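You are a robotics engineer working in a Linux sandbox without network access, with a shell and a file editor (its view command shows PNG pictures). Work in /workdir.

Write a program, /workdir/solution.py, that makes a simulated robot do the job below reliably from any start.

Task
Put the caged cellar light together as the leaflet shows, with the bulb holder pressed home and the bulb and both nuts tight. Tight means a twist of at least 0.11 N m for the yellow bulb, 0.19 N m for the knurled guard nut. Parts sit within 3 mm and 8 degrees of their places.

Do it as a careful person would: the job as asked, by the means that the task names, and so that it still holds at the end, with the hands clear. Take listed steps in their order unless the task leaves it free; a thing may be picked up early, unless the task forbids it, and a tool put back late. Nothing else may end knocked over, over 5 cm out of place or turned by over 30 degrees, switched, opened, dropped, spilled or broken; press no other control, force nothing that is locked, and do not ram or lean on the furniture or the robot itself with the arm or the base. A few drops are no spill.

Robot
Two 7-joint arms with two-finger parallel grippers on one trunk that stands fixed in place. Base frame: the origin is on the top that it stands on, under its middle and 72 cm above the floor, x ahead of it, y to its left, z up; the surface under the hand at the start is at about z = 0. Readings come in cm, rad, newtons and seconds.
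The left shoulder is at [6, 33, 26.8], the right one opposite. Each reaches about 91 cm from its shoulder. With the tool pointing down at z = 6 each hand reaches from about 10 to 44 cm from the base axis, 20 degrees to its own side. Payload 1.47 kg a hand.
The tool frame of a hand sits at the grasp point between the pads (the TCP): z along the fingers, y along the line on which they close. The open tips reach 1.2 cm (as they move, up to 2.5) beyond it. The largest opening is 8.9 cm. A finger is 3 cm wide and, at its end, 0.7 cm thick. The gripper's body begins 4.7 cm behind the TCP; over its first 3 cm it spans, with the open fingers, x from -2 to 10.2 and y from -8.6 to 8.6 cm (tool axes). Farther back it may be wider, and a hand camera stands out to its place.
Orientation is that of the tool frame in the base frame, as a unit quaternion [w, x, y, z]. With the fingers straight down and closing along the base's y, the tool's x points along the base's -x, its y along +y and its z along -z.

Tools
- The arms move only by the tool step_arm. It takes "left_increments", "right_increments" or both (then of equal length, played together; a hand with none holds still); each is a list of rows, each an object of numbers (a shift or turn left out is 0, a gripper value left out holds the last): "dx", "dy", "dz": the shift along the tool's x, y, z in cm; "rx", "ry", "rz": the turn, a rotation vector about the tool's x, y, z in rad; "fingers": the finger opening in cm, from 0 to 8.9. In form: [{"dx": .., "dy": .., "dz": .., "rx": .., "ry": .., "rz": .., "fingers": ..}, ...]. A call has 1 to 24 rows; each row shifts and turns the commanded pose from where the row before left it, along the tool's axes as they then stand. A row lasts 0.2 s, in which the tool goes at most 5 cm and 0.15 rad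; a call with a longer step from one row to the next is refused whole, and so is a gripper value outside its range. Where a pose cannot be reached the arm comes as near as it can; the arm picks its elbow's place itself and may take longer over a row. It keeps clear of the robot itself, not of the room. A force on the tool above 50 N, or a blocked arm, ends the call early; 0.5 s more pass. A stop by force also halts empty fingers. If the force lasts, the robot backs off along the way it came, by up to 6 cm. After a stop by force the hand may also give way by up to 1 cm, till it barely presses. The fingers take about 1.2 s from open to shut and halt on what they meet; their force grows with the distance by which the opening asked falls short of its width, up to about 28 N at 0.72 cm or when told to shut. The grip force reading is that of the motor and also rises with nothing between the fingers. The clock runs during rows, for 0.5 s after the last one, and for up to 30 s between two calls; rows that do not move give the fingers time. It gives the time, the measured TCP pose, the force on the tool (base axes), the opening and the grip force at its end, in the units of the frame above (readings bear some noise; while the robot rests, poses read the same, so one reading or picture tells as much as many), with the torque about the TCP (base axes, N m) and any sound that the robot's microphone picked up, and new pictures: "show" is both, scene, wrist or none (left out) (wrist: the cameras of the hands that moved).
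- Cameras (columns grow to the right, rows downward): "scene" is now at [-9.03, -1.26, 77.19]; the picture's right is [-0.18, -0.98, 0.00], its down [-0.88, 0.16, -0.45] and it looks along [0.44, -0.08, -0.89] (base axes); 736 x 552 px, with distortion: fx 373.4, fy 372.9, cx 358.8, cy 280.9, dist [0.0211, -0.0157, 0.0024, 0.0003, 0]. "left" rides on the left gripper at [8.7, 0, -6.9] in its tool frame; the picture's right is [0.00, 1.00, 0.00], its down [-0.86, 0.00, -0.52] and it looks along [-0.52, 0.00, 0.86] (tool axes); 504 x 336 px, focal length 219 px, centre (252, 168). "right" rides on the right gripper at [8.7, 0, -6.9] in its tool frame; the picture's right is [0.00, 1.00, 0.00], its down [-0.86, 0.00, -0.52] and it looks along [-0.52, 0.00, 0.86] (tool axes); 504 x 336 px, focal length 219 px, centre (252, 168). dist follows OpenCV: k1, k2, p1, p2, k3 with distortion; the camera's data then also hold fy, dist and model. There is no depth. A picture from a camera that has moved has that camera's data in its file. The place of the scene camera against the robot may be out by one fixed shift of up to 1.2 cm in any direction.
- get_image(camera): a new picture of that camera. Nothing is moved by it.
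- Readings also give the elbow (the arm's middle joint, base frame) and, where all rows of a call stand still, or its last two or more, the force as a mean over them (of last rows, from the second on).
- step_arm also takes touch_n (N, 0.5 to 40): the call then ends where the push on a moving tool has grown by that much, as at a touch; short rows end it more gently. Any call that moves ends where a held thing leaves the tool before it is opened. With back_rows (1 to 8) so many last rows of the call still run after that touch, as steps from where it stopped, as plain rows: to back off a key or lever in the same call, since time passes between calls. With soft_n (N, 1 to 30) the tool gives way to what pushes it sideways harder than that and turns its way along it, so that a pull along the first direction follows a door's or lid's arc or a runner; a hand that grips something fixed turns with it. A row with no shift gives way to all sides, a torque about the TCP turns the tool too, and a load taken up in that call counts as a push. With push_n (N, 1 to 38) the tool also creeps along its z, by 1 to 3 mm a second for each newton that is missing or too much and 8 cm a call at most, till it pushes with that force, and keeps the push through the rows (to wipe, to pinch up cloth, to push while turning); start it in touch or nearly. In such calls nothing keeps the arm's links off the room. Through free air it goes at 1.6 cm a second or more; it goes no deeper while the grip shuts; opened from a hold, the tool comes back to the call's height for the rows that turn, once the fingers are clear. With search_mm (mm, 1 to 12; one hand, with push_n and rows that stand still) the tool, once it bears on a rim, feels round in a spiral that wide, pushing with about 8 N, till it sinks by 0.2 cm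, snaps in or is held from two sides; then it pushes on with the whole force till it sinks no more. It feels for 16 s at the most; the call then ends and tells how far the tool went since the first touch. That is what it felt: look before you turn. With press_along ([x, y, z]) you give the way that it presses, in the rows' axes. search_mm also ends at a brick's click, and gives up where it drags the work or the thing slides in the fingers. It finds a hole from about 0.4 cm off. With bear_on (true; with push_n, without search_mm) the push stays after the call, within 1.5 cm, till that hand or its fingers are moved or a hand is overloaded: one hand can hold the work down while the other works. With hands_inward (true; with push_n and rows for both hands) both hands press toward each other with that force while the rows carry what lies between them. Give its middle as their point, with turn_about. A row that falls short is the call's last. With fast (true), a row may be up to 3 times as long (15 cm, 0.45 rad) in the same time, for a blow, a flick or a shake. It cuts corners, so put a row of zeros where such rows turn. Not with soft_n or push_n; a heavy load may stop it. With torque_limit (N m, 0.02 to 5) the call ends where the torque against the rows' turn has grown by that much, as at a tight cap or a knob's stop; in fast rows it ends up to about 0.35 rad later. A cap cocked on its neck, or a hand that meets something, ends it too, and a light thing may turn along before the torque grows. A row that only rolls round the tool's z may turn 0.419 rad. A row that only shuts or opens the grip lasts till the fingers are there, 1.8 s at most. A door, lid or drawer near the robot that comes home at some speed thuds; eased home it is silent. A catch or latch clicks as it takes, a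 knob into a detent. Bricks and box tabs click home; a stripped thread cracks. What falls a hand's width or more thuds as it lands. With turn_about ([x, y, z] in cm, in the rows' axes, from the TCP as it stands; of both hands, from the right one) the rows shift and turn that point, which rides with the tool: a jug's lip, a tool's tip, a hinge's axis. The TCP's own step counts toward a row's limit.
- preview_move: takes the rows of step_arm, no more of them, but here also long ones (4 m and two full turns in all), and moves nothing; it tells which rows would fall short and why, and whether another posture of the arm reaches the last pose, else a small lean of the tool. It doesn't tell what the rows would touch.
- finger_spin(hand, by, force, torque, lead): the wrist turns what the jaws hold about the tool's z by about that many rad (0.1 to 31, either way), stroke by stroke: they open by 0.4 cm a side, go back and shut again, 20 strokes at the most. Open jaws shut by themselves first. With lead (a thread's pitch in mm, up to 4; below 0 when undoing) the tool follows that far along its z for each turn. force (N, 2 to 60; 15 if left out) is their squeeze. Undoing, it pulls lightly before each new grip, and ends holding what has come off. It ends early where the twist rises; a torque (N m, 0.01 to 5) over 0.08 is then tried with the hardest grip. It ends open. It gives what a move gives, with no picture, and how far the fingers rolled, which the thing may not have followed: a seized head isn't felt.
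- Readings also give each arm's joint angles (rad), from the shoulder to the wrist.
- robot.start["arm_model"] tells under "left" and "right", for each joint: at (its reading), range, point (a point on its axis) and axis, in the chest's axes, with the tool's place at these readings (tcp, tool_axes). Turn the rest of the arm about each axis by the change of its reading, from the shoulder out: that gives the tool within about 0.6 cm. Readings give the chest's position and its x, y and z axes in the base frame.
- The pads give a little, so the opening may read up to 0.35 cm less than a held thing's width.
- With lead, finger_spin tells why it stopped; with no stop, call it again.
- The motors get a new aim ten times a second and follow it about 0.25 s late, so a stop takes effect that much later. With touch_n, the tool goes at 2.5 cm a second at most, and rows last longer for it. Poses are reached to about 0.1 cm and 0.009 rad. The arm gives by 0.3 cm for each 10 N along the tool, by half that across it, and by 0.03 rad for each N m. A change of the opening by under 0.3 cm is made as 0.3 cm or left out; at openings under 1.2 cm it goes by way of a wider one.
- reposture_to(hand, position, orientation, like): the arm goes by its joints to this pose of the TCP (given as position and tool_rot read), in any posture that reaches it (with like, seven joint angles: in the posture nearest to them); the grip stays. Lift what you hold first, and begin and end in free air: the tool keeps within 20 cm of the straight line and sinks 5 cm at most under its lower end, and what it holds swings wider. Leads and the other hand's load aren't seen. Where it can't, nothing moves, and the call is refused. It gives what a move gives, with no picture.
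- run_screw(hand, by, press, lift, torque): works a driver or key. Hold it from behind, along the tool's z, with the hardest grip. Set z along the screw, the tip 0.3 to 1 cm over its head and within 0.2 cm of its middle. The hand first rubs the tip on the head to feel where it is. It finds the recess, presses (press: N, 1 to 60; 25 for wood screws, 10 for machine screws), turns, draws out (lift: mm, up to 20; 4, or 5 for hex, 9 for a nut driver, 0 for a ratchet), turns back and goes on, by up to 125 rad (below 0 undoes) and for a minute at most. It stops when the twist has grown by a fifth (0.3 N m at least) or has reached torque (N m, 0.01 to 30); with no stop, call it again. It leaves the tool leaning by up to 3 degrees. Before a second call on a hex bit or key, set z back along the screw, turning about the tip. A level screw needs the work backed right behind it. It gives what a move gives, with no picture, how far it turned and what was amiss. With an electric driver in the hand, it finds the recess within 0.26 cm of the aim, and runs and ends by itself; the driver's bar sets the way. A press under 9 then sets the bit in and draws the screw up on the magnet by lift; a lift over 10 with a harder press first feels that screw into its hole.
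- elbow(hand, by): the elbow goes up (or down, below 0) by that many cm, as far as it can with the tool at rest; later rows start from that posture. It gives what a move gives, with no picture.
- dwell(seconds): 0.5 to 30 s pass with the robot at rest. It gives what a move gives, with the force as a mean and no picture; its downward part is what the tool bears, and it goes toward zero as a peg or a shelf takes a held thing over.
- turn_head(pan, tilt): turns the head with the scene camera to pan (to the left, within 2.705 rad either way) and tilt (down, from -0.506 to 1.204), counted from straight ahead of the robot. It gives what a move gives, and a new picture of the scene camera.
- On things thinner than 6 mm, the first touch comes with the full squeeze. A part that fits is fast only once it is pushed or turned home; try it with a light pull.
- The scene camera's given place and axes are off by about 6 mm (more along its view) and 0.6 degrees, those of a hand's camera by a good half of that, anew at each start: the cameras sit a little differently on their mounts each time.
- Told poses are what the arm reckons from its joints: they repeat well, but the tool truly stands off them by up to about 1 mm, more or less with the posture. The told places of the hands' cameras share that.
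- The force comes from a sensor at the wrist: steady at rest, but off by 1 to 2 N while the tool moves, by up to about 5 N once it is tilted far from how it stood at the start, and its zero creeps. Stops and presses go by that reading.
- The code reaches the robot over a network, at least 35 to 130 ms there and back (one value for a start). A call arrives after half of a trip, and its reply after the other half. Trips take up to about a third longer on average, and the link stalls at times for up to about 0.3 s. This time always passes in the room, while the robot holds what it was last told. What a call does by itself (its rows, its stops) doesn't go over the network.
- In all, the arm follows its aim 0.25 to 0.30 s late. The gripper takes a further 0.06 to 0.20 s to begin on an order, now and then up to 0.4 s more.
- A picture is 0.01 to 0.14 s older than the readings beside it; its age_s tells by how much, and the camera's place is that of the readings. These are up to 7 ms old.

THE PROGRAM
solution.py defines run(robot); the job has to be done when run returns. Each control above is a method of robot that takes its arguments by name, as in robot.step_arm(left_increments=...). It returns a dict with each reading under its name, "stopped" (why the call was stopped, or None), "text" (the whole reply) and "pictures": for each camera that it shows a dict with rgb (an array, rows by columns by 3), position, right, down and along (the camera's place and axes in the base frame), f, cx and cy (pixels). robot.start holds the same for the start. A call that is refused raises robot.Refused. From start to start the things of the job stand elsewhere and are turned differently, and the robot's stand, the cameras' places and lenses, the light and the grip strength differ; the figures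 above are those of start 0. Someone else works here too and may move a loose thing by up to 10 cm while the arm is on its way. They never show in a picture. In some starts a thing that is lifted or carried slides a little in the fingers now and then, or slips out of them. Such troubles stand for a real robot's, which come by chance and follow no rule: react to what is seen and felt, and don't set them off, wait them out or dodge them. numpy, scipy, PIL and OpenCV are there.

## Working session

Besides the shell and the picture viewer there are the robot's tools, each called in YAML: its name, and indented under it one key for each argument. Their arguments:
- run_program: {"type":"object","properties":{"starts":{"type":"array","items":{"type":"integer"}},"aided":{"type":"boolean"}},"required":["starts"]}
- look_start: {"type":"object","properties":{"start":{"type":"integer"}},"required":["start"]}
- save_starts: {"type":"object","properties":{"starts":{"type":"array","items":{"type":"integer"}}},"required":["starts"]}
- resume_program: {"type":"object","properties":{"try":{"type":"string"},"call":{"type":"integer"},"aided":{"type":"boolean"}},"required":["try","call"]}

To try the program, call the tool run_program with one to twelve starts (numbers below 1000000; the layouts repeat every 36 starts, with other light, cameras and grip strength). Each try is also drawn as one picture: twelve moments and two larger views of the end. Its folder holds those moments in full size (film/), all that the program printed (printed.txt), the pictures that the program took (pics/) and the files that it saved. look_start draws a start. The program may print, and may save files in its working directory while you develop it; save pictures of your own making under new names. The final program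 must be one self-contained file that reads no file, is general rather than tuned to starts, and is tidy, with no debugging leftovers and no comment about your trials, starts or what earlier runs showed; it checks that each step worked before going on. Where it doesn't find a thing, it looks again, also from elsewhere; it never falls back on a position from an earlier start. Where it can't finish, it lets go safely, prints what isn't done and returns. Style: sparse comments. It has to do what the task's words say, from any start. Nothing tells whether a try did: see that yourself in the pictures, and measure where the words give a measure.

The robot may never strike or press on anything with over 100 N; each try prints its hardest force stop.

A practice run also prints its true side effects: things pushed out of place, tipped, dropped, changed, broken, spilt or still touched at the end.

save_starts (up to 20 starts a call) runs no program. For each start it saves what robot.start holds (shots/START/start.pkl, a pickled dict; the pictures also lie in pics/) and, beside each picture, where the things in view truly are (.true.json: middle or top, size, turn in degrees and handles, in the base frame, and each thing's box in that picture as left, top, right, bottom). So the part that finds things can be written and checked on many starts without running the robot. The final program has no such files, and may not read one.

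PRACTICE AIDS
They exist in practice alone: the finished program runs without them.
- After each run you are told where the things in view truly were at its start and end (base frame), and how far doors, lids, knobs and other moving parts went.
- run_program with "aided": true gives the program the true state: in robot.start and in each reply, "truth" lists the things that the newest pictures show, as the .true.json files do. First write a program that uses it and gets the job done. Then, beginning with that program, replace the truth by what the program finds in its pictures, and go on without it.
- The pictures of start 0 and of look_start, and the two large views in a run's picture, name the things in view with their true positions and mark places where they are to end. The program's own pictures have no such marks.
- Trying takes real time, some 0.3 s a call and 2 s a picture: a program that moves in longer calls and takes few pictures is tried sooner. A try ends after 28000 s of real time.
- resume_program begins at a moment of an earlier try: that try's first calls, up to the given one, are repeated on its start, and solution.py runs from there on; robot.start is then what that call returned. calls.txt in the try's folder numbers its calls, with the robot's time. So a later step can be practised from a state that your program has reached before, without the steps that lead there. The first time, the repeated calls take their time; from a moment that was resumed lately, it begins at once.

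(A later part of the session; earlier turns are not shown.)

View /tmp/m.png

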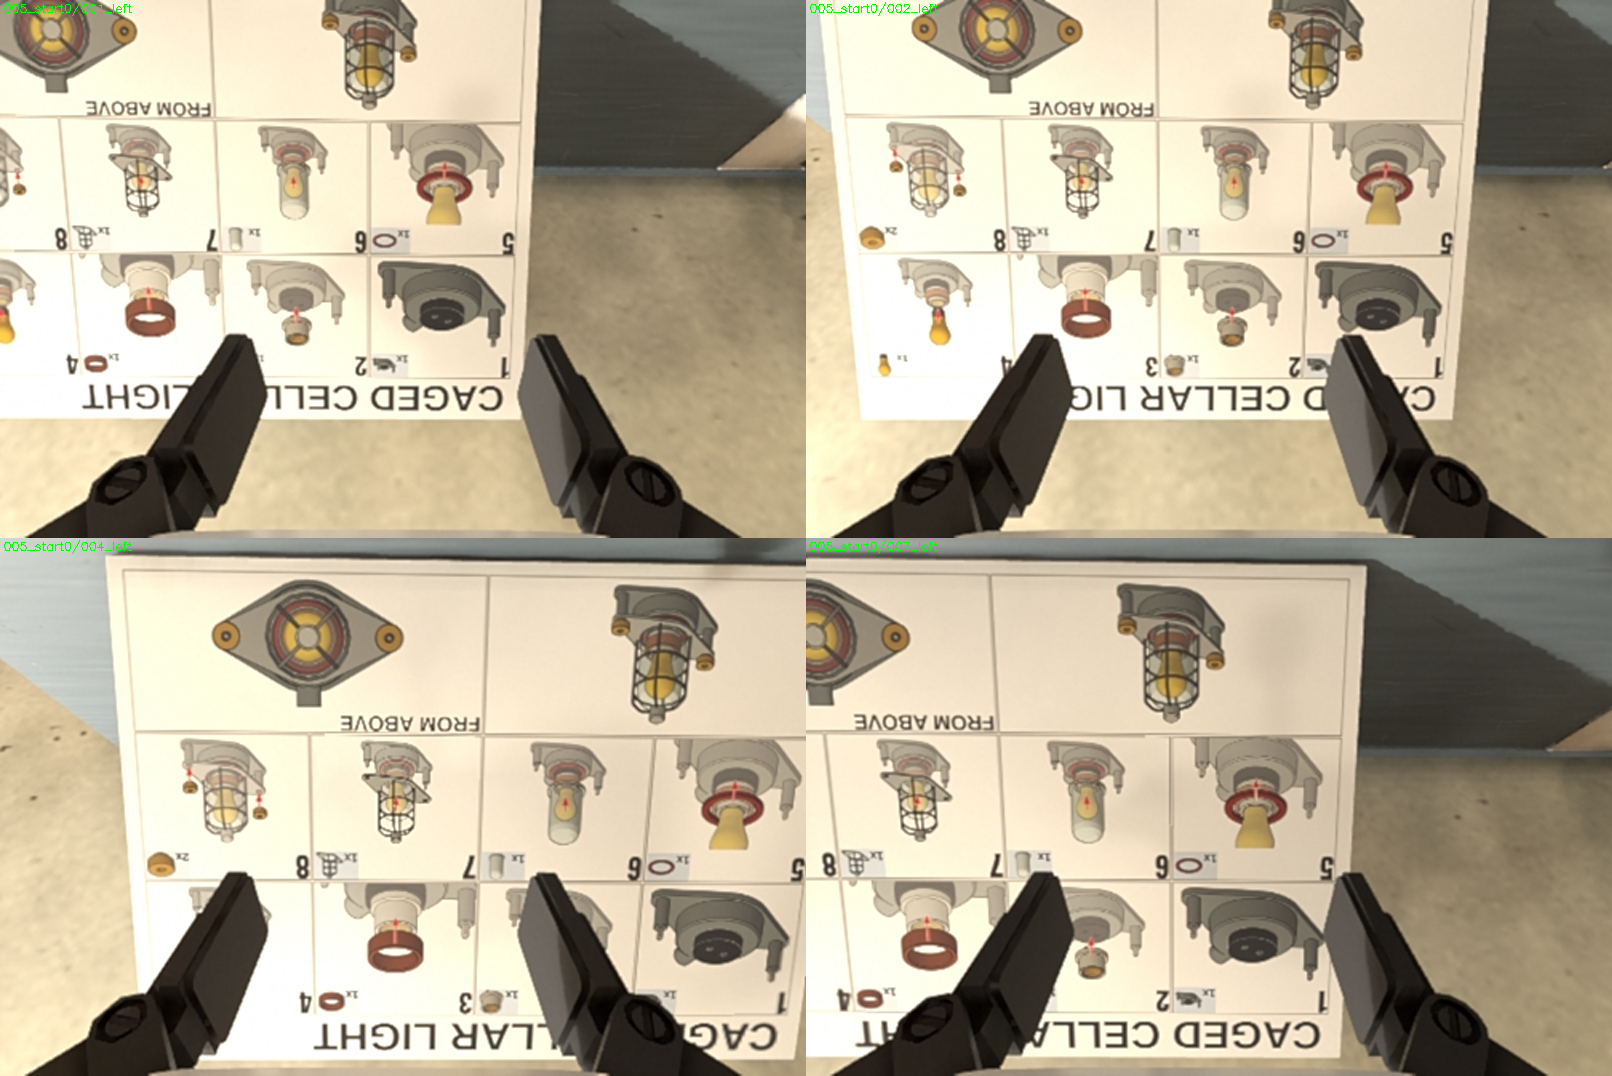

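```bash
cd /workdir && wc -l src/*.py dev/*.py && cat src/e_arm.py
```

```text
   318 src/a_geometry.py
   155 src/b_models.py
    91 src/c_kinematics.py
   239 src/d_vision.py
   286 src/e_arm.py
   132 src/f_search.py
   180 src/g_grasps.py
   146 src/h_rig.py
   207 src/i_job.py
     8 dev/build.py
    36 dev/data.py
    27 dev/e1.py
    31 dev/e2.py
    19 dev/e3.py
    10 dev/e4.py
    27 dev/e5.py
    35 dev/fit_base.py
    33 dev/fit_parts.py
   106 dev/fitlib.py
    87 dev/hooks.py
     6 dev/ov.py
     7 dev/r1.py
    13 dev/r2.py
    10 dev/r3.py
     8 dev/r4.py
    19 dev/r5.py
    22 dev/r6.py
    18 dev/rect.py
    22 dev/survey0.py
    20 dev/t_cal.py
    36 dev/t_col.py
    20 dev/t_find.py
    19 dev/t_leaf.py
     5 dev/t_look.py
    26 dev/t_plan.py
    26 dev/t_ref.py
    12 dev/t_show.py
    14 dev/t_steps.py
    10 dev/t_tint.py
    17 dev/tri.py
  2503 total
from d_vision import *  # build: drop

DOWN = np.diag([-1.0, 1.0, -1.0])
CAMERA = pose((8.7, 0, -6.9), np.array([[0, 1, 0], [-0.856, 0, -0.517], [-0.517, 0, 0.856]]).T)
GIVE = np.array([0.015, 0.015, 0.03])


class Trouble(Exception):
    """A step did not go as planned."""


def spare_room(points, needs, obstacles, enough=2.0):
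    """For each set of points, the least distance to an obstacle beyond what the points need."""
    spare = np.full(points.shape[:-1], enough)
    within = enough + np.max(needs)
    low, high = points.min((0, 1)) - within, points.max((0, 1)) + within
    for thing in obstacles:
        box = apply(thing.T, corners(thing.shape.low, thing.shape.high))
        if (box.min(0) < high).all() and (box.max(0) > low).all():
            spare = np.minimum(spare, thing.distance(points, within) - needs)
    return spare.min(-1)


def carried(tools, points):
    return points @ tools[:, :3, :3].transpose(0, 2, 1) + tools[:, None, :3, 3]


def hand_room(tools, width, obstacles, load=None):
    """Spare room of the hand, and of the points that it carries, at each tool pose."""
    _, points, needs = hand(width)
    if load is not None:
        points, needs = np.r_[points, load], np.r_[needs, np.zeros(len(load))]
    spare = spare_room(carried(tools, points[::7]), needs[::7], obstacles)
    free = spare > -0.5
    if free.any():
        spare[free] = spare_room(carried(tools[free], points), needs, obstacles)
    return spare


class Arm:
    """One arm: where it is, where it may go, and the calls that take it there."""

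    def __init__(self, rig, side):
        self.rig, self.side = rig, side
        start = rig.robot.start
        self.linkage = Linkage(start['arm_model'][side], pose(start['chest position'], np.transpose(start['chest axes'])))
        self.mount, self.caution = Mount(), 0.0
        self.held, self.grip, self.aimed, self.idle_force = None, None, self.pose, np.zeros(3)
        out = np.sign(self.linkage.shoulder[1])
        self.parking = pose(self.linkage.shoulder * (1, 1, 0) + (22, 17 * out, 38), turn(Z, 40 * out) @ DOWN)

    def read(self, name):
        return np.array(self.rig.state[f'{self.side}_{name}'])

    @property
    def other(self):
        return next(arm for arm in self.rig.arms if arm is not self)

    @property
    def pose(self):
        return pose(self.read('position'), Rotation.from_quat(np.roll(self.read('tool_rot'), -1)).as_matrix())

    @property
    def joints(self):
        return self.read('joint angles')

    @property
    def width(self):
        return float(self.read('width'))

    @property
    def push(self):
        return self.read('ft_force') - self.idle_force

    def twist(self, point):
        """The torque on the hand about the upright line through the point."""
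        return (self.read('wrist_torque') + np.cross(self.pose[:3, 3] - point, self.push) / 100)[2]

    @property
    def load(self):
        return apply(self.grip, self.held.shape.skin) if self.held else None

    def body(self, q=None):
        """The hand and the links as obstacles, now or in posture q."""
        balls, tools = self.linkage.balls(self.joints if q is None else q)
        shape = hand(self.width)[0]
        return [Thing(shape, self.pose if q is None else tools[0]),
                Thing(Shape([Balls(balls[0], Linkage.RADII)]), np.eye(4))]

    def obstacles(self, alone=False):
        """What this arm has to keep clear of; `alone` takes the other arm as parked."""
        things = [t for t in self.rig.things if t.T is not None and t is not self.held]
        return things + [self.other.linkage.column] + ([] if alone else self.other.body())

    def links_room(self, q, obstacles):
        balls, tools = self.linkage.balls(q)
        outer = np.concatenate([balls[:, 6:], carried(tools, np.array([(9.3, 0, -8.3), (0, 5, -4), (0, -5, -4), Z]))], 1)
        radii = np.r_[Linkage.RADII[6:], 3.2, 4, 4, 4]
        gaps = np.linalg.norm(outer[:, 3:, None] - balls[:, None, :7], axis=-1) - radii[3:, None] - Linkage.RADII[:7]
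        return np.minimum.reduce([spare_room(balls, Linkage.RADII, obstacles, 4.0), gaps.min((1, 2)),
                                  spare_room(outer, radii, [self.linkage.column], 4.0)]) - self.caution

    def postures(self, paths, obstacles, seeds=4):
        """The best first posture for each path of tool poses, and its cost."""
        count = len(paths)
        starts = np.concatenate([self.linkage.seeds(paths[:, 0], seeds), np.tile(self.joints, (count, 1, 1))], 1)
        paths = np.repeat(paths, seeds + 1, 0)
        q, cost = starts.reshape(-1, 7), np.zeros(len(paths))
        live, first = np.arange(len(paths)), np.zeros((len(paths), 7))
        for k in range(paths.shape[1]):
            reached, fine = self.linkage.solve(paths[live, k], q)
            if k:
                fine &= np.abs(reached - q).max(1) < 1.3
            else:
                first = reached
            room = self.links_room(reached, obstacles)
            fine &= room > 0.3
            cost[live] = np.maximum(cost[live], self.linkage.strain(reached) + 0.15 * (4 - room))
            cost[live[~fine]] = np.inf
            live, q = live[fine], reached[fine]
            if not len(live):
                break
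        cost = (cost + 0.04 * np.abs(first - self.joints).sum(1)).reshape(count, -1)
        return first.reshape(count, -1, 7)[np.arange(count), cost.argmin(1)], cost.min(1)

    def passable(self, a, b, obstacles):
        q = np.linspace(a, b, int(np.abs(b - a).max() / 0.05) + 2)
        room = self.links_room(q, obstacles)
        if room.min() < min(0.5, room[0]) - 0.2:
            return False
        tools = self.linkage.chain(q)[2]
        room = hand_room(tools, self.width, obstacles, self.load)
        gone = np.r_[0, np.cumsum(np.linalg.norm(np.diff(tools[:, :3, 3], axis=0), axis=1))]
        needed = np.minimum(np.minimum(room[0] + 0.15 * gone, room[-1] + 0.15 * (gone[-1] - gone)), 1.9) - 0.2
        return bool((room >= needed).all())

    def raised(self, q, by):
        return self.linkage.solve(shifted(self.linkage.chain(q)[2][0], by * Z), q)[0][0]

    def aloft(self, q):
        """The posture straight above q in which the arm is clear of all that may lie about."""
        for _ in range(12):
            if min(hand_room(self.linkage.chain(q)[2], self.width, [self.rig.canopy], self.load)[0],
                   spare_room(self.linkage.balls(q)[0], Linkage.RADII, [self.rig.canopy])[0]) > 1.5:
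                break
            q = self.raised(q, 2.5)
        return q

    def route(self, goal):
        """Postures by which the joints get to the goal without meeting anything."""
        obstacles = self.obstacles()
        start, end = self.aloft(self.joints), self.aloft(goal)
        if not (self.passable(self.joints, start, obstacles) and self.passable(end, goal, obstacles)):
            start, end = self.joints, goal
        else:
            obstacles.append(self.rig.canopy)

        def options():
            yield []
            for by in (5, 10, 16, 24, 32):
                up, down = self.raised(start, by), self.raised(end, by)
                yield from ([up], [down], [self.raised((start + end) / 2, by)], [up, down])
            rng = np.random.default_rng(0)
            for k in range(120):
                via = self.raised((start + end) / 2 + rng.normal(0, 0.15 + k / 150, 7), 10)
                yield [self.raised(start, 4 * (k % 4)), via, self.raised(end, 4 * (k // 4 % 4))]

        for vias in options():
            stops = [start, *vias, end]
            if vias and hand_room(self.linkage.chain(vias)[2], self.width, obstacles, self.load).min() < 0:
                continue
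            if all(self.passable(a, b, obstacles) for a, b in zip(stops, stops[1:])):
                return [*stops, goal]
        raise Trouble(f'the {self.side} arm finds no free way')

    def call(self, control, goal, **arguments):
        """Works a control that is to end at the goal, and keeps track of the pose that the arm is told to hold."""
        try:
            self.rig.state = getattr(self.rig.robot, control)(**arguments)
        except self.rig.robot.Refused as refusal:
            self.caution += 0.8
            raise Trouble(f'{control} was refused: {refusal}')
        now, way = self.pose, goal[:3, 3] - self.aimed[:3, 3]
        likely = shifted(now, -now[:3, :3] @ (GIVE * (self.push @ now[:3, :3])))
        if self.rig.state['stopped'] and norm(way) > 0.01:
            goal = between(self.aimed, goal, (now[:3, 3] - self.aimed[:3, 3]) @ way / norm(way) ** 2)
        lost = norm(goal[:3, 3] - likely[:3, 3]) > 0.18 or norm(turn_between(goal, now)) > 0.025
        self.aimed = goal if not lost else likely if norm(self.push) > 3 else now
        if self.held:
            self.held.T = now @ self.grip
        return self.rig.state['stopped']

    def swing_to(self, q, depth=0):
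        tools = self.linkage.chain(np.linspace(self.joints, q, 13))[2]
        points = tools[:, :3, 3]
        bulge = np.linalg.norm(points - np.linspace(points[0], points[-1], 13), axis=1).max()
        if depth < 3 and (bulge > 14 or points[:, 2].min() < min(points[0, 2], points[-1, 2]) - 3):
            self.swing_to((self.joints + q) / 2, depth + 1)
            return self.swing_to(q, depth + 1)
        quaternion = np.roll(Rotation.from_matrix(tools[-1, :3, :3]).as_quat(), 1)
        stopped = self.call('reposture_to', tools[-1], hand=self.side, position=points[-1].tolist(),
                            orientation=quaternion.tolist(), like=q.tolist())
        if stopped:
            raise Trouble(f'the {self.side} arm was stopped: {stopped}')
        self.idle_force = self.read('ft_force')

    def travel(self, q):
        last = self.joints
        for stop in self.route(q):
            if np.abs(stop - last).max() > 0.01:
                self.swing_to(stop)
            last = stop

    def park(self):
        if norm(self.pose[:3, 3] - self.parking[:3, 3]) > 3:
            self.travel(self.postures(self.parking[None, None], self.obstacles(True), 12)[0][0])

    def follow(self, path, **options):
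        """Takes the tool through the poses, one to a row; tells why it was stopped, if it was."""
        for k in range(0, len(path), 24):
            stops = [self.aimed, *path[k:k + 24]]
            rows = [np.r_[local(a, b[:3, 3]), turn_between(a, b) @ a[:3, :3]].round(6) for a, b in zip(stops, stops[1:])]
            rows = [dict(zip(('dx', 'dy', 'dz', 'rx', 'ry', 'rz'), row.tolist())) for row in rows]
            stopped = self.call('step_arm', stops[-1], **{f'{self.side}_increments': rows}, **options)
            if stopped:
                return stopped

    def move(self, goal, stride=2.0, **options):
        count = int(max(norm(goal[:3, 3] - self.aimed[:3, 3]) / stride, norm(turn_between(self.aimed, goal)) / 0.1)) + 1
        return self.follow([between(self.aimed, goal, (k + 1) / count) for k in range(count)], **options)

    def lift(self, by, stride=1.0, **options):
        return self.move(shifted(self.aimed, by * Z), stride, **options)

    def press(self, force, **options):
        self.follow([self.aimed] * 6, push_n=force, press_along=(-self.aimed[2, :3]).tolist(), **options)

    def unload(self):
        """Takes back the give of the arm after it has pushed."""
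        for _ in range(2):
            if norm(self.push) > 3:
                self.move(pose(self.pose[:3, 3], self.aimed[:3, :3]), 0.3)

    def rise(self):
        q = self.aloft(self.joints)
        if np.abs(q - self.joints).max() > 0.01 and self.passable(self.joints, q, self.obstacles()):
            self.swing_to(q)

    def fingers(self, width):
        self.call('step_arm', self.aimed, **{f'{self.side}_increments': [{'fingers': float(np.clip(width, 0, OPEN))}]})
        return self.width

    def view(self, reply):
        return View(reply['pictures'][self.side], self.mount, self.pose, self.width, self.other.body())

    def picture(self):
        return self.view(self.rig.robot.get_image(camera=self.side))

    def viewpoint(self, points, distance, elevation, bearing=None, keep_off=()):
        """The posture with the best free view of the points, near the wished place, and its cost."""
        target, obstacles = np.mean(points, 0), self.obstacles() + list(keep_off)
        wishes = np.array(list(itertools.product((0, 4, 9), (0, -12, 12, -24, 24), range(0, 360, 20), (0, 90, 180, 270))))
        wishes = wishes[np.abs(wishes[:, 1] + elevation - 52) < 38]
        cost = 0.08 * wishes[:, 0] + 0.03 * np.abs(wishes[:, 1]) + 0.1 * (wishes[:, 3] > 0)
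        if bearing is None:
            cost += 0.002 * np.abs(wrapped(wishes[:, 2] - heading(self.linkage.shoulder - target), 360))
        else:
            cost += 0.012 * np.abs(wrapped(wishes[:, 2] - bearing, 360))
        best = None, np.inf
        for batch in np.array_split(np.argsort(cost), len(cost) // 60):
            if cost[batch[0]] > best[1] - 0.5:
                break
            farther, higher, around, roll = wishes[batch].T
            facing = Rotation.from_euler('ZYZ', np.c_[around, -90 - elevation - higher, roll - 90], True).as_matrix()
            cameras = poses(target - (distance + farther)[:, None] * facing[..., 2], facing @ turn(X, -8))
            tools = cameras @ inverse(CAMERA)
            free = hand_room(tools, self.width, obstacles) > 1.9
            if not free.any():
                continue
            q, effort = self.postures(tools[free, None], obstacles)
            hidden = [np.mean(np.any([t.hides(points, eye) for t in obstacles if t.shape.opaque], 0)) if fine else 1
                      for eye, fine in zip(cameras[free, :3, 3], np.isfinite(effort))]
            total = cost[batch][free] + effort + 4 * np.array(hidden)
            if total.min() < best[1]:
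                best = q[total.argmin()], total.min()
        return best
```

```bash
cd /workdir && cat src/g_grasps.py
```

```text
from f_search import *  # build: drop

LEANS = [0, *(side * lean for lean in (15, 30, 45, 54, 61, 72, 90, 120, 135, 150) for side in (1, -1))]
# Where on the pads a part is taken: how far from the finger tips, and how far off their middle.
PINCHES = [(2.2, 0), (1.5, 0), (1.1, 0), (0.8, 0), (0.55, 0),
           *((depth, side * aside) for depth, aside in ((1.1, 0.5), (0.8, 0.5), (0.8, 0.9), (0.55, 0.9)) for side in (1, -1))]
ROLLS = np.array([pose(R=turn(Z, a)) for a in range(0, 360, 15)])
HOVER = 6.0
THREAD = 0.49


class Part(Thing):
    """A part of the light.

    It is gripped, `width` wide, at one of the `stations` on its axis. It lies about at one of the `tilts` and
    may be put down at one of the `rests`. It goes to its `seat` on the base, and is lined up at each of the
    heights in `gates`. One that comes in `pieces`, a round core and a key, has to be turned the right way too.
    """

    def __init__(self, name, shape, width, stations, tilts, rests, seat, gates, pieces=None, drop=(0, 0),
                 squash=0.0, leeway=0.25, torque=0.0):
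        super().__init__(shape)
        self.name, self.width, self.stations, self.tilts, self.rests = name, width, stations, tilts, rests
        self.seat, self.gates, self.drop = pose(seat), gates, drop
        self.core, self.key = pieces or (shape, None)
        self.size = np.linalg.norm(self.core.skin - self.core.middle, axis=1).max()
        self.opening = width + squash + 1.6
        self.squeeze, self.leeway, self.torque = width * bool(squash), leeway, torque
        self.seated = self.done = False

    @functools.cache
    def grasps(self, lean):
        """Tool poses in the part's frame that lean so against its axis, and how poor a hold each is."""
        R = turn(Y, lean) @ DOWN
        station, depth, aside = np.array([(s, *pinch) for s in self.stations for pinch in PINCHES]).T
        tools = poses(np.outer(station, Z) - np.c_[aside, 0 * aside, finger_tip(self.width) - depth] @ R.T, R)
        poorness = 1.2 * np.maximum(1.2 - depth, 0) + 0.1 * np.abs(depth - 1.6) + 0.7 * np.abs(aside)
        fits = hand_room(tools, self.opening - 1.1, [Thing(self.shape, np.eye(4))]) > -0.02
        return tools[fits], poorness[fits]

    def squared(self, T, across=Y):
        """Pose T turned about the part's axis, where that makes no difference, so that its y is level."""
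        if self.key:
            return T
        axis = T[:3, 2]
        y = unit(np.cross(Z, axis)) if abs(axis[2]) < 0.995 else unit(across - (across @ axis) * axis)
        return pose(T[:3, 3], np.c_[np.cross(y, axis), y, axis])


class Site:
    """A pose of a part, at which it is to be taken or left by a hand that comes straight down."""

    def __init__(self, rig, part, T, drop=(0, 0), rise=HOVER):
        self.arms, self.part, self.T, self.drop, self.rise = rig.arms, part, T, drop, rise
        self.obstacles = [t for t in rig.things if t.T is not None and t is not part]
        self.tables = {}

    def room(self, tools):
        room, points = hand_room(tools, self.part.width, self.obstacles), hand(self.part.opening)[1][::5]
        for up in (0, *np.arange(2, self.rise + 1, 3)):
            free = room > 0
            if free.any():
                more = (spare_room(carried(tools[free], points) + up * Z, 0, self.obstacles) if up
                        else hand_room(tools[free], self.part.opening, self.obstacles))
                room[free] = np.minimum(room[free], more)
        return room

    def table(self, lean):
        """Tool poses by grasp and roll, the gaps that they leave under the part, and their cost by arm."""
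        if lean not in self.tables:
            tools = self.T @ ROLLS @ self.part.grasps(lean)[0][:, None]
            tilt = np.degrees(np.arccos(np.clip(-tools[..., 2, 2], -1, 1)))
            cost, gaps = np.full(tilt.shape, np.inf), np.zeros(tilt.shape)
            for gap in np.arange(self.drop[0], self.drop[1] + 0.01, 0.2):
                left = np.isinf(cost) & (tilt < 95)
                if left.any():
                    tools[left, 2, 3] += gap - gaps[left]
                    room = self.room(tools[left])
                    gaps[left], cost[left] = gap, np.where(room > 0, 2 * np.maximum(0.4 - room, 0) + gap - self.drop[0], np.inf)
            effort = np.zeros((len(self.arms), 1, len(ROLLS)))
            rolls = np.flatnonzero(np.isfinite(cost).any(0))
            if len(rolls):
                paths = np.array([self.path(tools[cost[:, roll].argmin(), roll]) for roll in rolls])
                for a, arm in enumerate(self.arms):
                    effort[a, 0, rolls] = arm.postures(paths, [*self.obstacles, arm.other.linkage.column])[1]
            self.tables[lean] = tools, gaps, cost + 0.7 * (tilt / 45) ** 2 + effort
        return self.tables[lean]

    def path(self, tool):
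        return [shifted(tool, self.rise * Z), tool]


class Plan:
    """The best way for one arm to carry a part from one site to another."""

    def __init__(self, here, there, limit=np.inf):
        part, half = here.part, len(ROLLS) // 2
        self.cost, self.here, self.there = np.inf, here, there
        for lean in LEANS:
            poorness = part.grasps(lean)[1] + 0.6 * bool(lean) + 0.008 * abs(lean)
            least = poorness.min(initial=np.inf) + 0.7 * (lean / 45) ** 2 * (there.T[2, 2] > 0.9) + 0.3
            if least >= min(self.cost, limit) or np.isinf(here.table(lean)[2]).all():
                continue
            (picks, _, taking), (places, gaps, leaving) = here.table(lean), there.table(lean)
            onward = np.minimum(leaving, np.roll(leaving, half, 2)) if part.key else leaving.min(2, keepdims=True)
            total = taking + onward + poorness[:, None]
            if total.min() < self.cost:
                a, grasp, roll = np.unravel_index(total.argmin(), total.shape)
                last = min((roll % half, roll % half + half) if part.key else range(2 * half),
                           key=leaving[a, grasp].__getitem__)
                self.cost, self.arm, self.gap = total.min(), here.arms[a], gaps[grasp, last]
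                self.pick, self.place = here.path(picks[grasp, roll]), there.path(places[grasp, last])


def free_spots(rig, part):
    """Level places with the most room around them, the best first."""
    places = apply(rig.board.T, level(lattice((0, 0), (20, 28), 1.5).reshape(-1, 2), 0.0))
    radius = part.size + 1.5
    heights = ground(rig.board, places[:, None] + np.r_[circle(radius, 0)[0], circle(radius / 2, 0)[0]])
    places[:, 2] = heights.max(1)
    others = [t for t in rig.things if t.T is not None and t not in (part, rig.board, rig.table)]
    others += [arm.linkage.column for arm in rig.arms]
    room = np.min([t.distance(places + up * Z, 20) for t in others for up in (0.8, 6)], 0)
    room[(np.ptp(heights, axis=1) > 0.1) | (room < radius)] = -np.inf
    return [places[j] for (_, j), in peaks(room[None], places, 3, 9)]


def plan_carry(rig, part):
    """How to take the part to its seat, or else to a place from which that can be done."""
    seat = Site(rig, part, rig.base.T @ part.seat, part.drop, part.gates[0] - part.seat[2, 3] - part.drop[0] + 2)
    here = Site(rig, part, part.squared(part.T))
    best = Plan(here, seat)
    worth = best.cost
    rests = ((spot, turn(Z, yaw) @ turn(Y, tilt)) for spot in free_spots(rig, part) for tilt in part.rests
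             for yaw in ((90, 270, 0, 180, 45, 225, 135, 315) if tilt else (0,)))
    for k, (spot, R) in enumerate(rests):
        if worth < 7 + 0.7 * k:
            break
        T = pose(spot - (part.shape.skin @ R[2]).min() * Z - R @ part.shape.middle * (1, 1, 0), R)
        onward = Plan(Site(rig, part, T), seat, 8).cost
        if onward < 8:
            plan = Plan(here, Site(rig, part, T, (0, 1.2 * (part.shape is NUT))))
            if (plan.cost + onward) / 2 + 2 < worth:
                best, worth = plan, (plan.cost + onward) / 2 + 2
    if np.isinf(worth):
        raise Trouble(f'no hand can take the {part.name} as it lies')
    return best, best.there is seat


def swivelled(tool, point, degrees):
    R = turn(Z, degrees)
    return pose(point + R @ (tool[:3, 3] - point), R @ tool[:3, :3])


def plan_strokes(rig, part):
    """An arm that can screw the seated part down, and its path: from above to the part, and through one stroke."""
    site, options = Site(rig, part, shifted(part.T, -0.3 * Z)), []
    for lean in (0, 15, -15, 30, -30):
        tools, _, cost = site.table(lean)
        worst = cost = cost + part.grasps(lean)[1][:, None] + 0.03 * abs(lean)
        for span in range(1, 9):
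            worst = np.maximum(worst, np.roll(cost, span, 2))
            for a, grasp, roll in zip(*np.nonzero(np.isfinite(worst))):
                options.append((worst[a, grasp, roll] + 10 / span, rig.arms[a], tools[grasp, roll], 15 * span))
    for _, arm, tool, span in sorted(options, key=lambda option: option[0])[:60]:
        path = [*site.path(tool), *(swivelled(tool, part.T[:3, 3], -span * k / 3) for k in (1, 2, 3))]
        if np.isfinite(arm.postures(np.array([path]), arm.obstacles(True), 12)[1][0]):
            return arm, path, span
    raise Trouble(f'no hand can turn the {part.name}')


def light_parts():
    nuts = [Part(f'{side} nut', NUT, 2.4, [1.05], (0, 27, 55, 90, 180), (0, 90), (0, y, 6.2), [7.1], torque=0.19)
            for side, y in (('left', STUD), ('right', -STUD))]
    return [Part('bulb holder', HOLDER, 3.6, [2.2], (0, 25, 85), (), (0, 0, 5.5), [7.2], pieces=HOLDER_PIECES, leeway=0.9),
            Part('collar', COLLAR, 4.7, [1.2], (0, 15, 30, 90), (0,), (0, 0, 6.3), [9.0]),
            Part('bulb', BULB, 4.2, [6.2], (70, 82, 96), (82,), (0, 0, 6.85), [9.0], torque=0.11),
            Part('gasket', GASKET, 6.15, [0.25], (0, 15), (0,), (0, 0, 4.22), [15.4, 9.0], drop=(3.6, 5.2), squash=0.65),
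            Part('globe', GLOBE, 6.0, [7.0, 5.0], (0, 11, 93), (93.7,), (0, 0, 4.7), [15.4, 9.0]),
            Part('guard', GUARD, 2.2, [12.4], (0, 8, 15), (0,), (0, 0, 5.3), [16.6, 7.1], pieces=GUARD_PIECES), *nuts]
```

```bash
cd /workdir && cat src/h_rig.py src/i_job.py
```

```text
from g_grasps import *  # build: drop

SURE = 0.3
# Target against the board, distance, elevation and bearing of the views that take in the whole work.
SURVEY = {'left': [((4, 18, 1.4), 33, 65, 150), ((-12, 12, 1.4), 33, 65, 30), ((0, 0, 6.8), 25, 50, 150),
                   ((0, 0, 6.8), 25, 60, 60)],
          'right': [((5, -20, 3.4), 33, 65, 210), ((-10, -20, 1.4), 33, 65, -20), ((0, 0, 6.8), 25, 50, 215),
                    ((0, 0, 6.8), 25, 60, -50)]}


def around(point, radius=3.0):
    return point + radius * np.array([0 * X, X, -X, Y, -Y])


class Rig:
    """The robot, and what it has seen of the things before it."""

    def __init__(self, robot):
        self.robot, self.state = robot, robot.start
        self.table, self.canopy = Thing(TABLE, np.eye(4)), Thing(UNEXPLORED, np.eye(4))
        self.board, self.base, self.leaflet, self.room = map(Thing, (BOARD, BASE, LEAFLET, SURROUNDINGS))
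        self.parts = light_parts()
        self.things = [self.table, Thing(MAST, np.eye(4)), self.board, self.base, self.leaflet, self.room, *self.parts]
        self.arms = [Arm(self, 'left'), Arm(self, 'right')]

    @property
    def known(self):
        return [t for t in self.things if t.T is not None] + [arm.linkage.column for arm in self.arms]

    @property
    def loose(self):
        return [part for part in self.parts if not part.seated and all(arm.held is not part for arm in self.arms)]

    @property
    def assembly(self):
        """The base with what is on it, as one thing to be fitted."""
        things = [self.base, *(part for part in self.parts if part.seated and not part.shape.clear)]
        return Unknown(things, (0.3, 0.3, 0.005, 0.001, 0.001, 0.04), self.base.T)

    def look(self, points, distance, elevation, bearing=None, arms=None, low=False):
        """A list with one picture of the points, or an empty one where no hand gets a view."""
        for arm in arms or sorted(self.arms, key=lambda arm: norm(arm.linkage.shoulder - points[0])):
            arm.other.park()
            q, _ = arm.viewpoint(points, distance, elevation, bearing, [] if low else [self.canopy])
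            if q is not None:
                arm.travel(q)
                return [arm.picture()]
        return []

    def find_board(self):
        views = [arm.view(self.robot.start) for arm in self.arms]
        for y in (-14, 12, -40, None):
            found = []
            for T in standing_guesses(BOARD, (-6, 0, 6), lattice((30, -10), (16, 44), 1.0), 1.2, views, self.known, 3):
                board, base = Thing(BOARD, T), Thing(BASE, T)
                fit([Unknown([board, base], (2, 2, 0.01, 0.001, 0.001, 0.1), T)], views, self.known,
                    (14, 12, 10, 8, 6, 5, 4, 3, 2, 2), True)
                found.append((min(likeness(board, views, [base]), agreement(base, views, [board])), board.T))
                for arm in self.arms:
                    arm.mount.offset = np.zeros(6)
            score, T = max(found, key=lambda pair: pair[0])
            if score > 0.33:
                self.board.T = self.base.T = self.room.T = T
                self.canopy = Thing(Shape(hull=[LOOSE_ROOM, LEAFLET_ROOM]), T)
                return
            if y is not None:
                views = [view for arm, aside in zip(self.arms, (10, -10))
                         for view in self.look(around(np.array([28, y + aside, 2.0])), 40, 70, 180, [arm])]
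        raise Trouble('the board with the base is not to be seen')

    def survey(self, turned=0):
        return [view for arm in self.arms for target, distance, elevation, bearing in SURVEY[arm.side]
                for view in self.look(around(apply(self.board.T, target)), distance, elevation, bearing + turned, [arm])]

    def explore(self):
        """Finds the board, learns how the cameras sit, and then finds the leaflet and the parts."""
        self.find_board()
        views = self.survey()
        fit([Unknown([t], (1, 1, 0.01, 0.001, 0.001, 0.03), t.T) for t in (self.board, self.base)], views, self.known,
            (14, 12, 10, 8, 6, 5, 4, 3, 2, 2), True)
        table = apply(self.board.T, level(np.r_[lattice((14, 0), (3, 32), 1), lattice((-15, 0), (4, 32), 1)], 0.05))
        table = table.reshape(-1, 3)
        for arm in self.arms:
            hues = [view.sample(view.hues, view.project(table)[None])[0][view.shows(table, self.known)]
                    for view in views if view.mount is arm.mount]
            arm.mount.grey = tuple(np.median(np.concatenate(hues), 0).tolist())
        self.find_leaflet(views)
        self.find_parts(views)

    def find_leaflet(self, views):
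        xy, found = lattice(self.board.T[:2, 3] + (28, 0), (9, 15), 0.8), []
        for T in standing_guesses(LEAFLET, range(-15, 16, 3), xy, 0.8, views, self.known, 4):
            found.append(Thing(LEAFLET, T))
            fit([Unknown(found[-1:], (2, 2, 0.05, 0.005, 0.005, 0.1), T)], views, self.known, (7, 5, 4, 3, 2, 2))
        best = max(found, key=lambda thing: agreement(thing, views, self.known))
        if agreement(best, views, self.known) > 0.35:
            self.leaflet.T, self.canopy = best.T, Thing(Shape(hull=[LOOSE_ROOM]), self.board.T)
        else:
            self.things.append(Thing(Shape(hull=[LEAFLET_ROOM]), self.board.T))

    def find_parts(self, views, reach=(26, 37)):
        for part in sorted(self.loose, key=lambda part: part.shape is NUT):
            if part.T is None:
                T, score = search(part, self.board.T[:3, 3], reach, self.board, views, self.known)
                part.T = T if score > 0.8 * SURE else None

    def notice_changes(self, views):
        """Looks for the loose parts that the pictures should show where they were, but don't."""
        for part in self.loose:
            if part.T is not None:
                seen = [view for view in views if norm(view.eye - part.middle) < 22 + 3 * part.size
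                        and view.shows(apply(part.T, part.core.skin), [t for t in self.known if t is not part]).mean() > 0.6]
                if seen and not self.stays(part, seen, 0.8):
                    T, score = search(part, part.middle, 12, self.board, views, self.known)
                    part.T = T if score > SURE else None

    def stays(self, part, views, within):
        """Whether the pictures show the part so near to where it is thought to be."""
        thing, others = Thing(part.shape, part.T), [t for t in self.known if t is not part]
        fit([Unknown([thing], (0.4, 0.4, 0.2, 0.05, 0.05, 0.05))], views, others, (5, 3, 2))
        aside = max(norm(np.cross(thing.middle - part.middle, unit(part.middle - view.eye))) for view in views)
        return aside < within and likeness(thing, views, others) > 0.7 * SURE

    def locate(self, part):
        """Finds out just how the part lies, and gives the pictures that show it."""
        views = []
        for attempt in range(5):
            if part.T is None or attempt < 2 and any(p.T is None for p in self.loose):
                self.find_parts(self.survey(50 * attempt) + views, (26 + 2 * attempt, 37 + 2 * attempt))
            if part.T is None:
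                continue
            target = part.middle
            points = around(target + 0.3 * Z, 0.6 * part.size)
            views = self.look(points, 25, 62)
            self.notice_changes(views)
            if part.T is None or norm(part.middle - target) > 3 or attempt < 1 and any(p.T is None for p in self.loose):
                continue
            bearing = heading(views[0].eye - target) if views else 180
            for aside in (70, -70):
                views += self.look(points, 15 + 1.5 * part.size, 42, bearing + aside, low=True)
            part.T, score = search(part, part.middle, 2, self.board, views, self.known)
            if score > SURE:
                settle(part, self.board, views, self.known)
                return views
            part.T = None
        raise Trouble(f'the {part.name} is not to be found')
from h_rig import *  # build: drop


class Job(Rig):
    def height(self, part):
        """How far the part is above its seat."""
        return part.T[2, 3] - (self.base.T @ part.seat)[2, 3]

    def reach(self, arm, path, width=None):
        """Brings the hand to the start of a path, in a posture from which it can follow it."""
        arm.other.park()
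        q, cost = arm.postures(np.array([path]), arm.obstacles(), 12)
        if np.isinf(cost[0]):
            raise Trouble(f'the {arm.side} arm does not reach')
        if width and abs(arm.width - width) > 0.3:
            arm.rise()
            arm.fingers(width)
        arm.travel(q[0])

    def approach(self, arm, part, path, views):
        """Lowers the open hand round the part, after a last look at it."""
        self.reach(arm, path, part.opening)
        view, before = arm.picture(), part.T
        if not self.stays(part, [view], 0.3):
            raise Trouble(f'the {part.name} is no longer where it was')
        settle(part, self.board, [*views, view], self.known)
        turned = rotvec(turn_between(before, part.T) * Z * bool(part.key))
        middle = apply(before, part.shape.middle)
        tool = pose(part.middle + turned @ (path[1][:3, 3] - middle), turned @ path[1][:3, :3])
        if arm.move(shifted(tool, 1.2 * Z), 0.6, touch_n=6) or arm.move(tool, 0.3, touch_n=6):
            raise Trouble(f'the hand met something on its way to the {part.name}')

    def pick(self, plan, part, views):
        arm = plan.arm
        self.approach(arm, part, plan.pick, views)
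        if not -0.5 < arm.fingers(part.squeeze) - part.width < 0.25:
            raise Trouble(f'the fingers did not close on the {part.name}')
        arm.held, arm.grip = part, inverse(arm.pose) @ part.T
        arm.grip[1, 3] -= apply(arm.grip, part.stations[0] * Z)[1]
        if arm.lift(2, 0.5) or arm.lift(HOVER - 2):
            raise Trouble(f'the {part.name} did not come up')

    def sight(self, arm, watcher=None):
        """Measures how the part sits in the hand, and where the base is."""
        part, views = arm.held, [a.picture() for a in (arm, watcher) if a]
        base = [self.assembly] if norm(part.middle - self.base.middle) < 22 and watcher else []
        fit(base, views, self.known, (8, 6, 4, 3))
        across = unit(np.cross(arm.pose[:3, 1], part.axis))
        pinch = inverse(part.T) @ pose(apply(part.T, part.stations[0] * Z),
                                       np.c_[across, np.cross(part.axis, across), part.axis])
        guesses = [(part.T, (0.15, 0.05, 0.15, 0.004, 0.008, 0.005), 1.15),
                   *((T, (0.3, 0.08, 0.3, 0.02, 0.08, 0.02), 1) for T in slide_guesses(part, part.T @ pinch, views))]
        found = []
        for part.T, slack, favour in guesses:
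            fit([Unknown([part], slack, part.T @ pinch), *base], views, self.known)
            found.append((favour * likeness(part, views, self.known), part.T))
        score, part.T = max(found, key=lambda pair: pair[0])
        if arm.width < part.width - 0.7 or score < 0.7 * SURE:
            arm.held, part.T = None, None
            raise Trouble(f'the {part.name} has left the hand')
        arm.grip = inverse(arm.pose) @ part.T

    def aim(self, arm, height):
        """The tool pose that holds the part square at this height above its seat."""
        part, seat = arm.held, self.base.T @ arm.held.seat
        R = swing(part.axis, Z) @ part.T[:3, :3]
        if part.key:
            R = turn(Z, wrapped(heading(seat[:, 0]) - heading(R[:, 0]), 180)) @ R
        return pose(seat[:3, 3] + height * Z, R) @ inverse(arm.grip)

    def line_up(self, arm, watcher, height):
        """Brings the part to this height over its seat, and corrects its place until the pictures agree."""
        goal = self.aim(arm, height)
        for _ in range(4):
            if arm.move(goal, 0.6, touch_n=6):
                return
            self.sight(arm, watcher)
            last, goal = goal @ arm.grip, self.aim(arm, height)
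            wanted = goal @ arm.grip
            if norm(wanted[:2, 3] - last[:2, 3]) < 0.08 and norm(turn_between(wanted, last)) < 0.08 / arm.held.size + 0.006:
                break
        arm.move(goal, 0.6, touch_n=6)

    def post_watcher(self, arm, plan):
        """Brings the free hand to where its camera sees the part go to its seat."""
        part, watcher = arm.held, arm.other
        seat = (self.base.T @ part.seat)[:3, 3]
        points = np.concatenate([around(seat + (z - part.seat[2, 3]) * Z + 0.5 * Z, part.core.high[0] + 0.3)[1:]
                                 for z in part.gates])
        lowest = arm.linkage.solve(plan.place[1], arm.joints)[0][0]
        q, _ = watcher.viewpoint(points, 23, 32, None, [self.canopy, *arm.body(lowest), *arm.body((lowest + arm.joints) / 2)])
        if q is not None:
            watcher.travel(q)
            return watcher

    def sink(self, arm, height, touch):
        """Lowers the part to this height above its seat, or until it touches."""
        part = arm.held
        rest = self.height(part) - height
        if rest < 0.8 or not arm.lift(0.6 - rest, 0.3, touch_n=touch):
            arm.lift(height - self.height(part), 0.12, touch_n=touch)
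        return self.height(part)

    def insert(self, arm, gap):
        """Takes the part from its last gate to its seat; tells whether it got there."""
        part = arm.held
        if self.sink(arm, gap if gap else -0.15, 6) > gap + part.leeway:
            arm.press(7, search_mm=3)
            arm.unload()
            self.sink(arm, gap if gap else -0.15, 6)
        there = self.height(part) <= gap + part.leeway
        if there and part.shape is HOLDER:
            arm.press(30)
            there = self.height(part) < 0.2
        arm.unload()
        return there

    def release(self, arm, rise):
        part, arm.held = arm.held, None
        arm.fingers(part.opening - 1)
        arm.fingers(part.opening)
        arm.lift(1.5, 0.4, touch_n=8)
        arm.lift(rise - 1.5)

    def set_down(self, arm, path):
        self.reach(arm, path)
        self.sight(arm)
        arm.move(path[1], 0.3, touch_n=5)
        arm.unload()
        self.release(arm, HOVER)

    def seat(self, plan, part):
        arm = plan.arm
        self.reach(arm, plan.place)
        watcher = self.post_watcher(arm, plan)
        self.sight(arm, watcher)
        for gate in part.gates:
            self.line_up(arm, watcher, max(gate - part.seat[2, 3], plan.gap))
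        for _ in range(3):
            if self.insert(arm, plan.gap):
                break
            arm.lift(max(part.gates[-1] - part.seat[2, 3] - self.height(part), 0.6), 0.4)
            self.sight(arm, watcher)
            self.line_up(arm, watcher, self.height(part))
        else:
            arm.lift(plan.place[0][2, 3] - arm.pose[2, 3], 0.6)
            raise Trouble(f'the {part.name} does not go to its seat')
        self.release(arm, plan.there.rise)
        self.check_seat(part, [a.picture() for a in (arm, watcher) if a])

    def check_seat(self, part, views):
        part.T = pose((self.base.T @ part.seat)[:3, 3], swing(part.axis, Z) @ part.T[:3, :3])
        fit([Unknown([part], (0.5, 0.5, 0.5, 0.1, 0.1, 0.05)), self.assembly], views, self.known)
        seat = self.base.T @ part.seat
        part.seated = (likeness(part, views, self.known) > 0.6 * SURE and norm(part.T[:3, 3] - seat[:3, 3]) < 0.3
                       and angle(part.axis, Z) < 8)
        if not part.seated:
            raise Trouble(f'the {part.name} is not on its seat')
        part.T = seat

    def stroke(self, arm, part, tool, span):
        """Turns the part by one stroke and lets go; tells whether it has become tight."""
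        centre, idle, count = part.T[:3, 3], arm.twist(part.T[:3, 3]), span // 8 + 1
        if abs(arm.fingers(0) - part.width) > 0.4:
            raise Trouble(f'the fingers did not close on the {part.name}')
        path = [shifted(swivelled(tool, centre, -span * s), -0.11 * s * Z) for s in np.arange(1, count + 1) / count]
        if arm.follow(path, torque_limit=0.5 * part.torque):
            while (arm.twist(centre) - idle < 1.6 * part.torque
                   and np.degrees(norm(turn_between(tool, arm.aimed))) < span):
                if arm.follow([swivelled(arm.aimed, centre, -1.5)]):
                    break
        twist = arm.twist(centre)
        arm.fingers(part.width + 0.8)
        return twist - arm.twist(centre) > 1.4 * part.torque

    def tighten(self, part):
        arm, path, span = plan_strokes(self, part)
        self.reach(arm, path, part.opening)
        tool, tight = path[1], False
        if not arm.move(tool, 0.4, touch_n=6):
            for _ in range(2800 // span):
                tight = self.stroke(arm, part, tool, span)
                if tight:
                    break
                gone = np.degrees(norm(turn_between(tool, arm.aimed)))
                arm.follow([swivelled(tool, part.T[:3, 3], -a) for a in np.linspace(gone, 0, int(gone / 8) + 2)[1:]])
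        arm.fingers(part.opening)
        arm.lift(HOVER, 0.6)
        if not tight:
            raise Trouble(f'the {part.name} does not get tight')
        part.T = shifted(self.base.T @ part.seat, -THREAD * Z)

    def mount(self, part):
        views = self.locate(part)
        plan, final = plan_carry(self, part)
        try:
            self.pick(plan, part, views)
            if final:
                self.seat(plan, part)
            else:
                self.set_down(plan.arm, plan.place)
        except Trouble:
            if plan.arm.held:
                self.set_down(plan.arm, plan.pick)
            else:
                plan.arm.fingers(part.opening)
            raise
```

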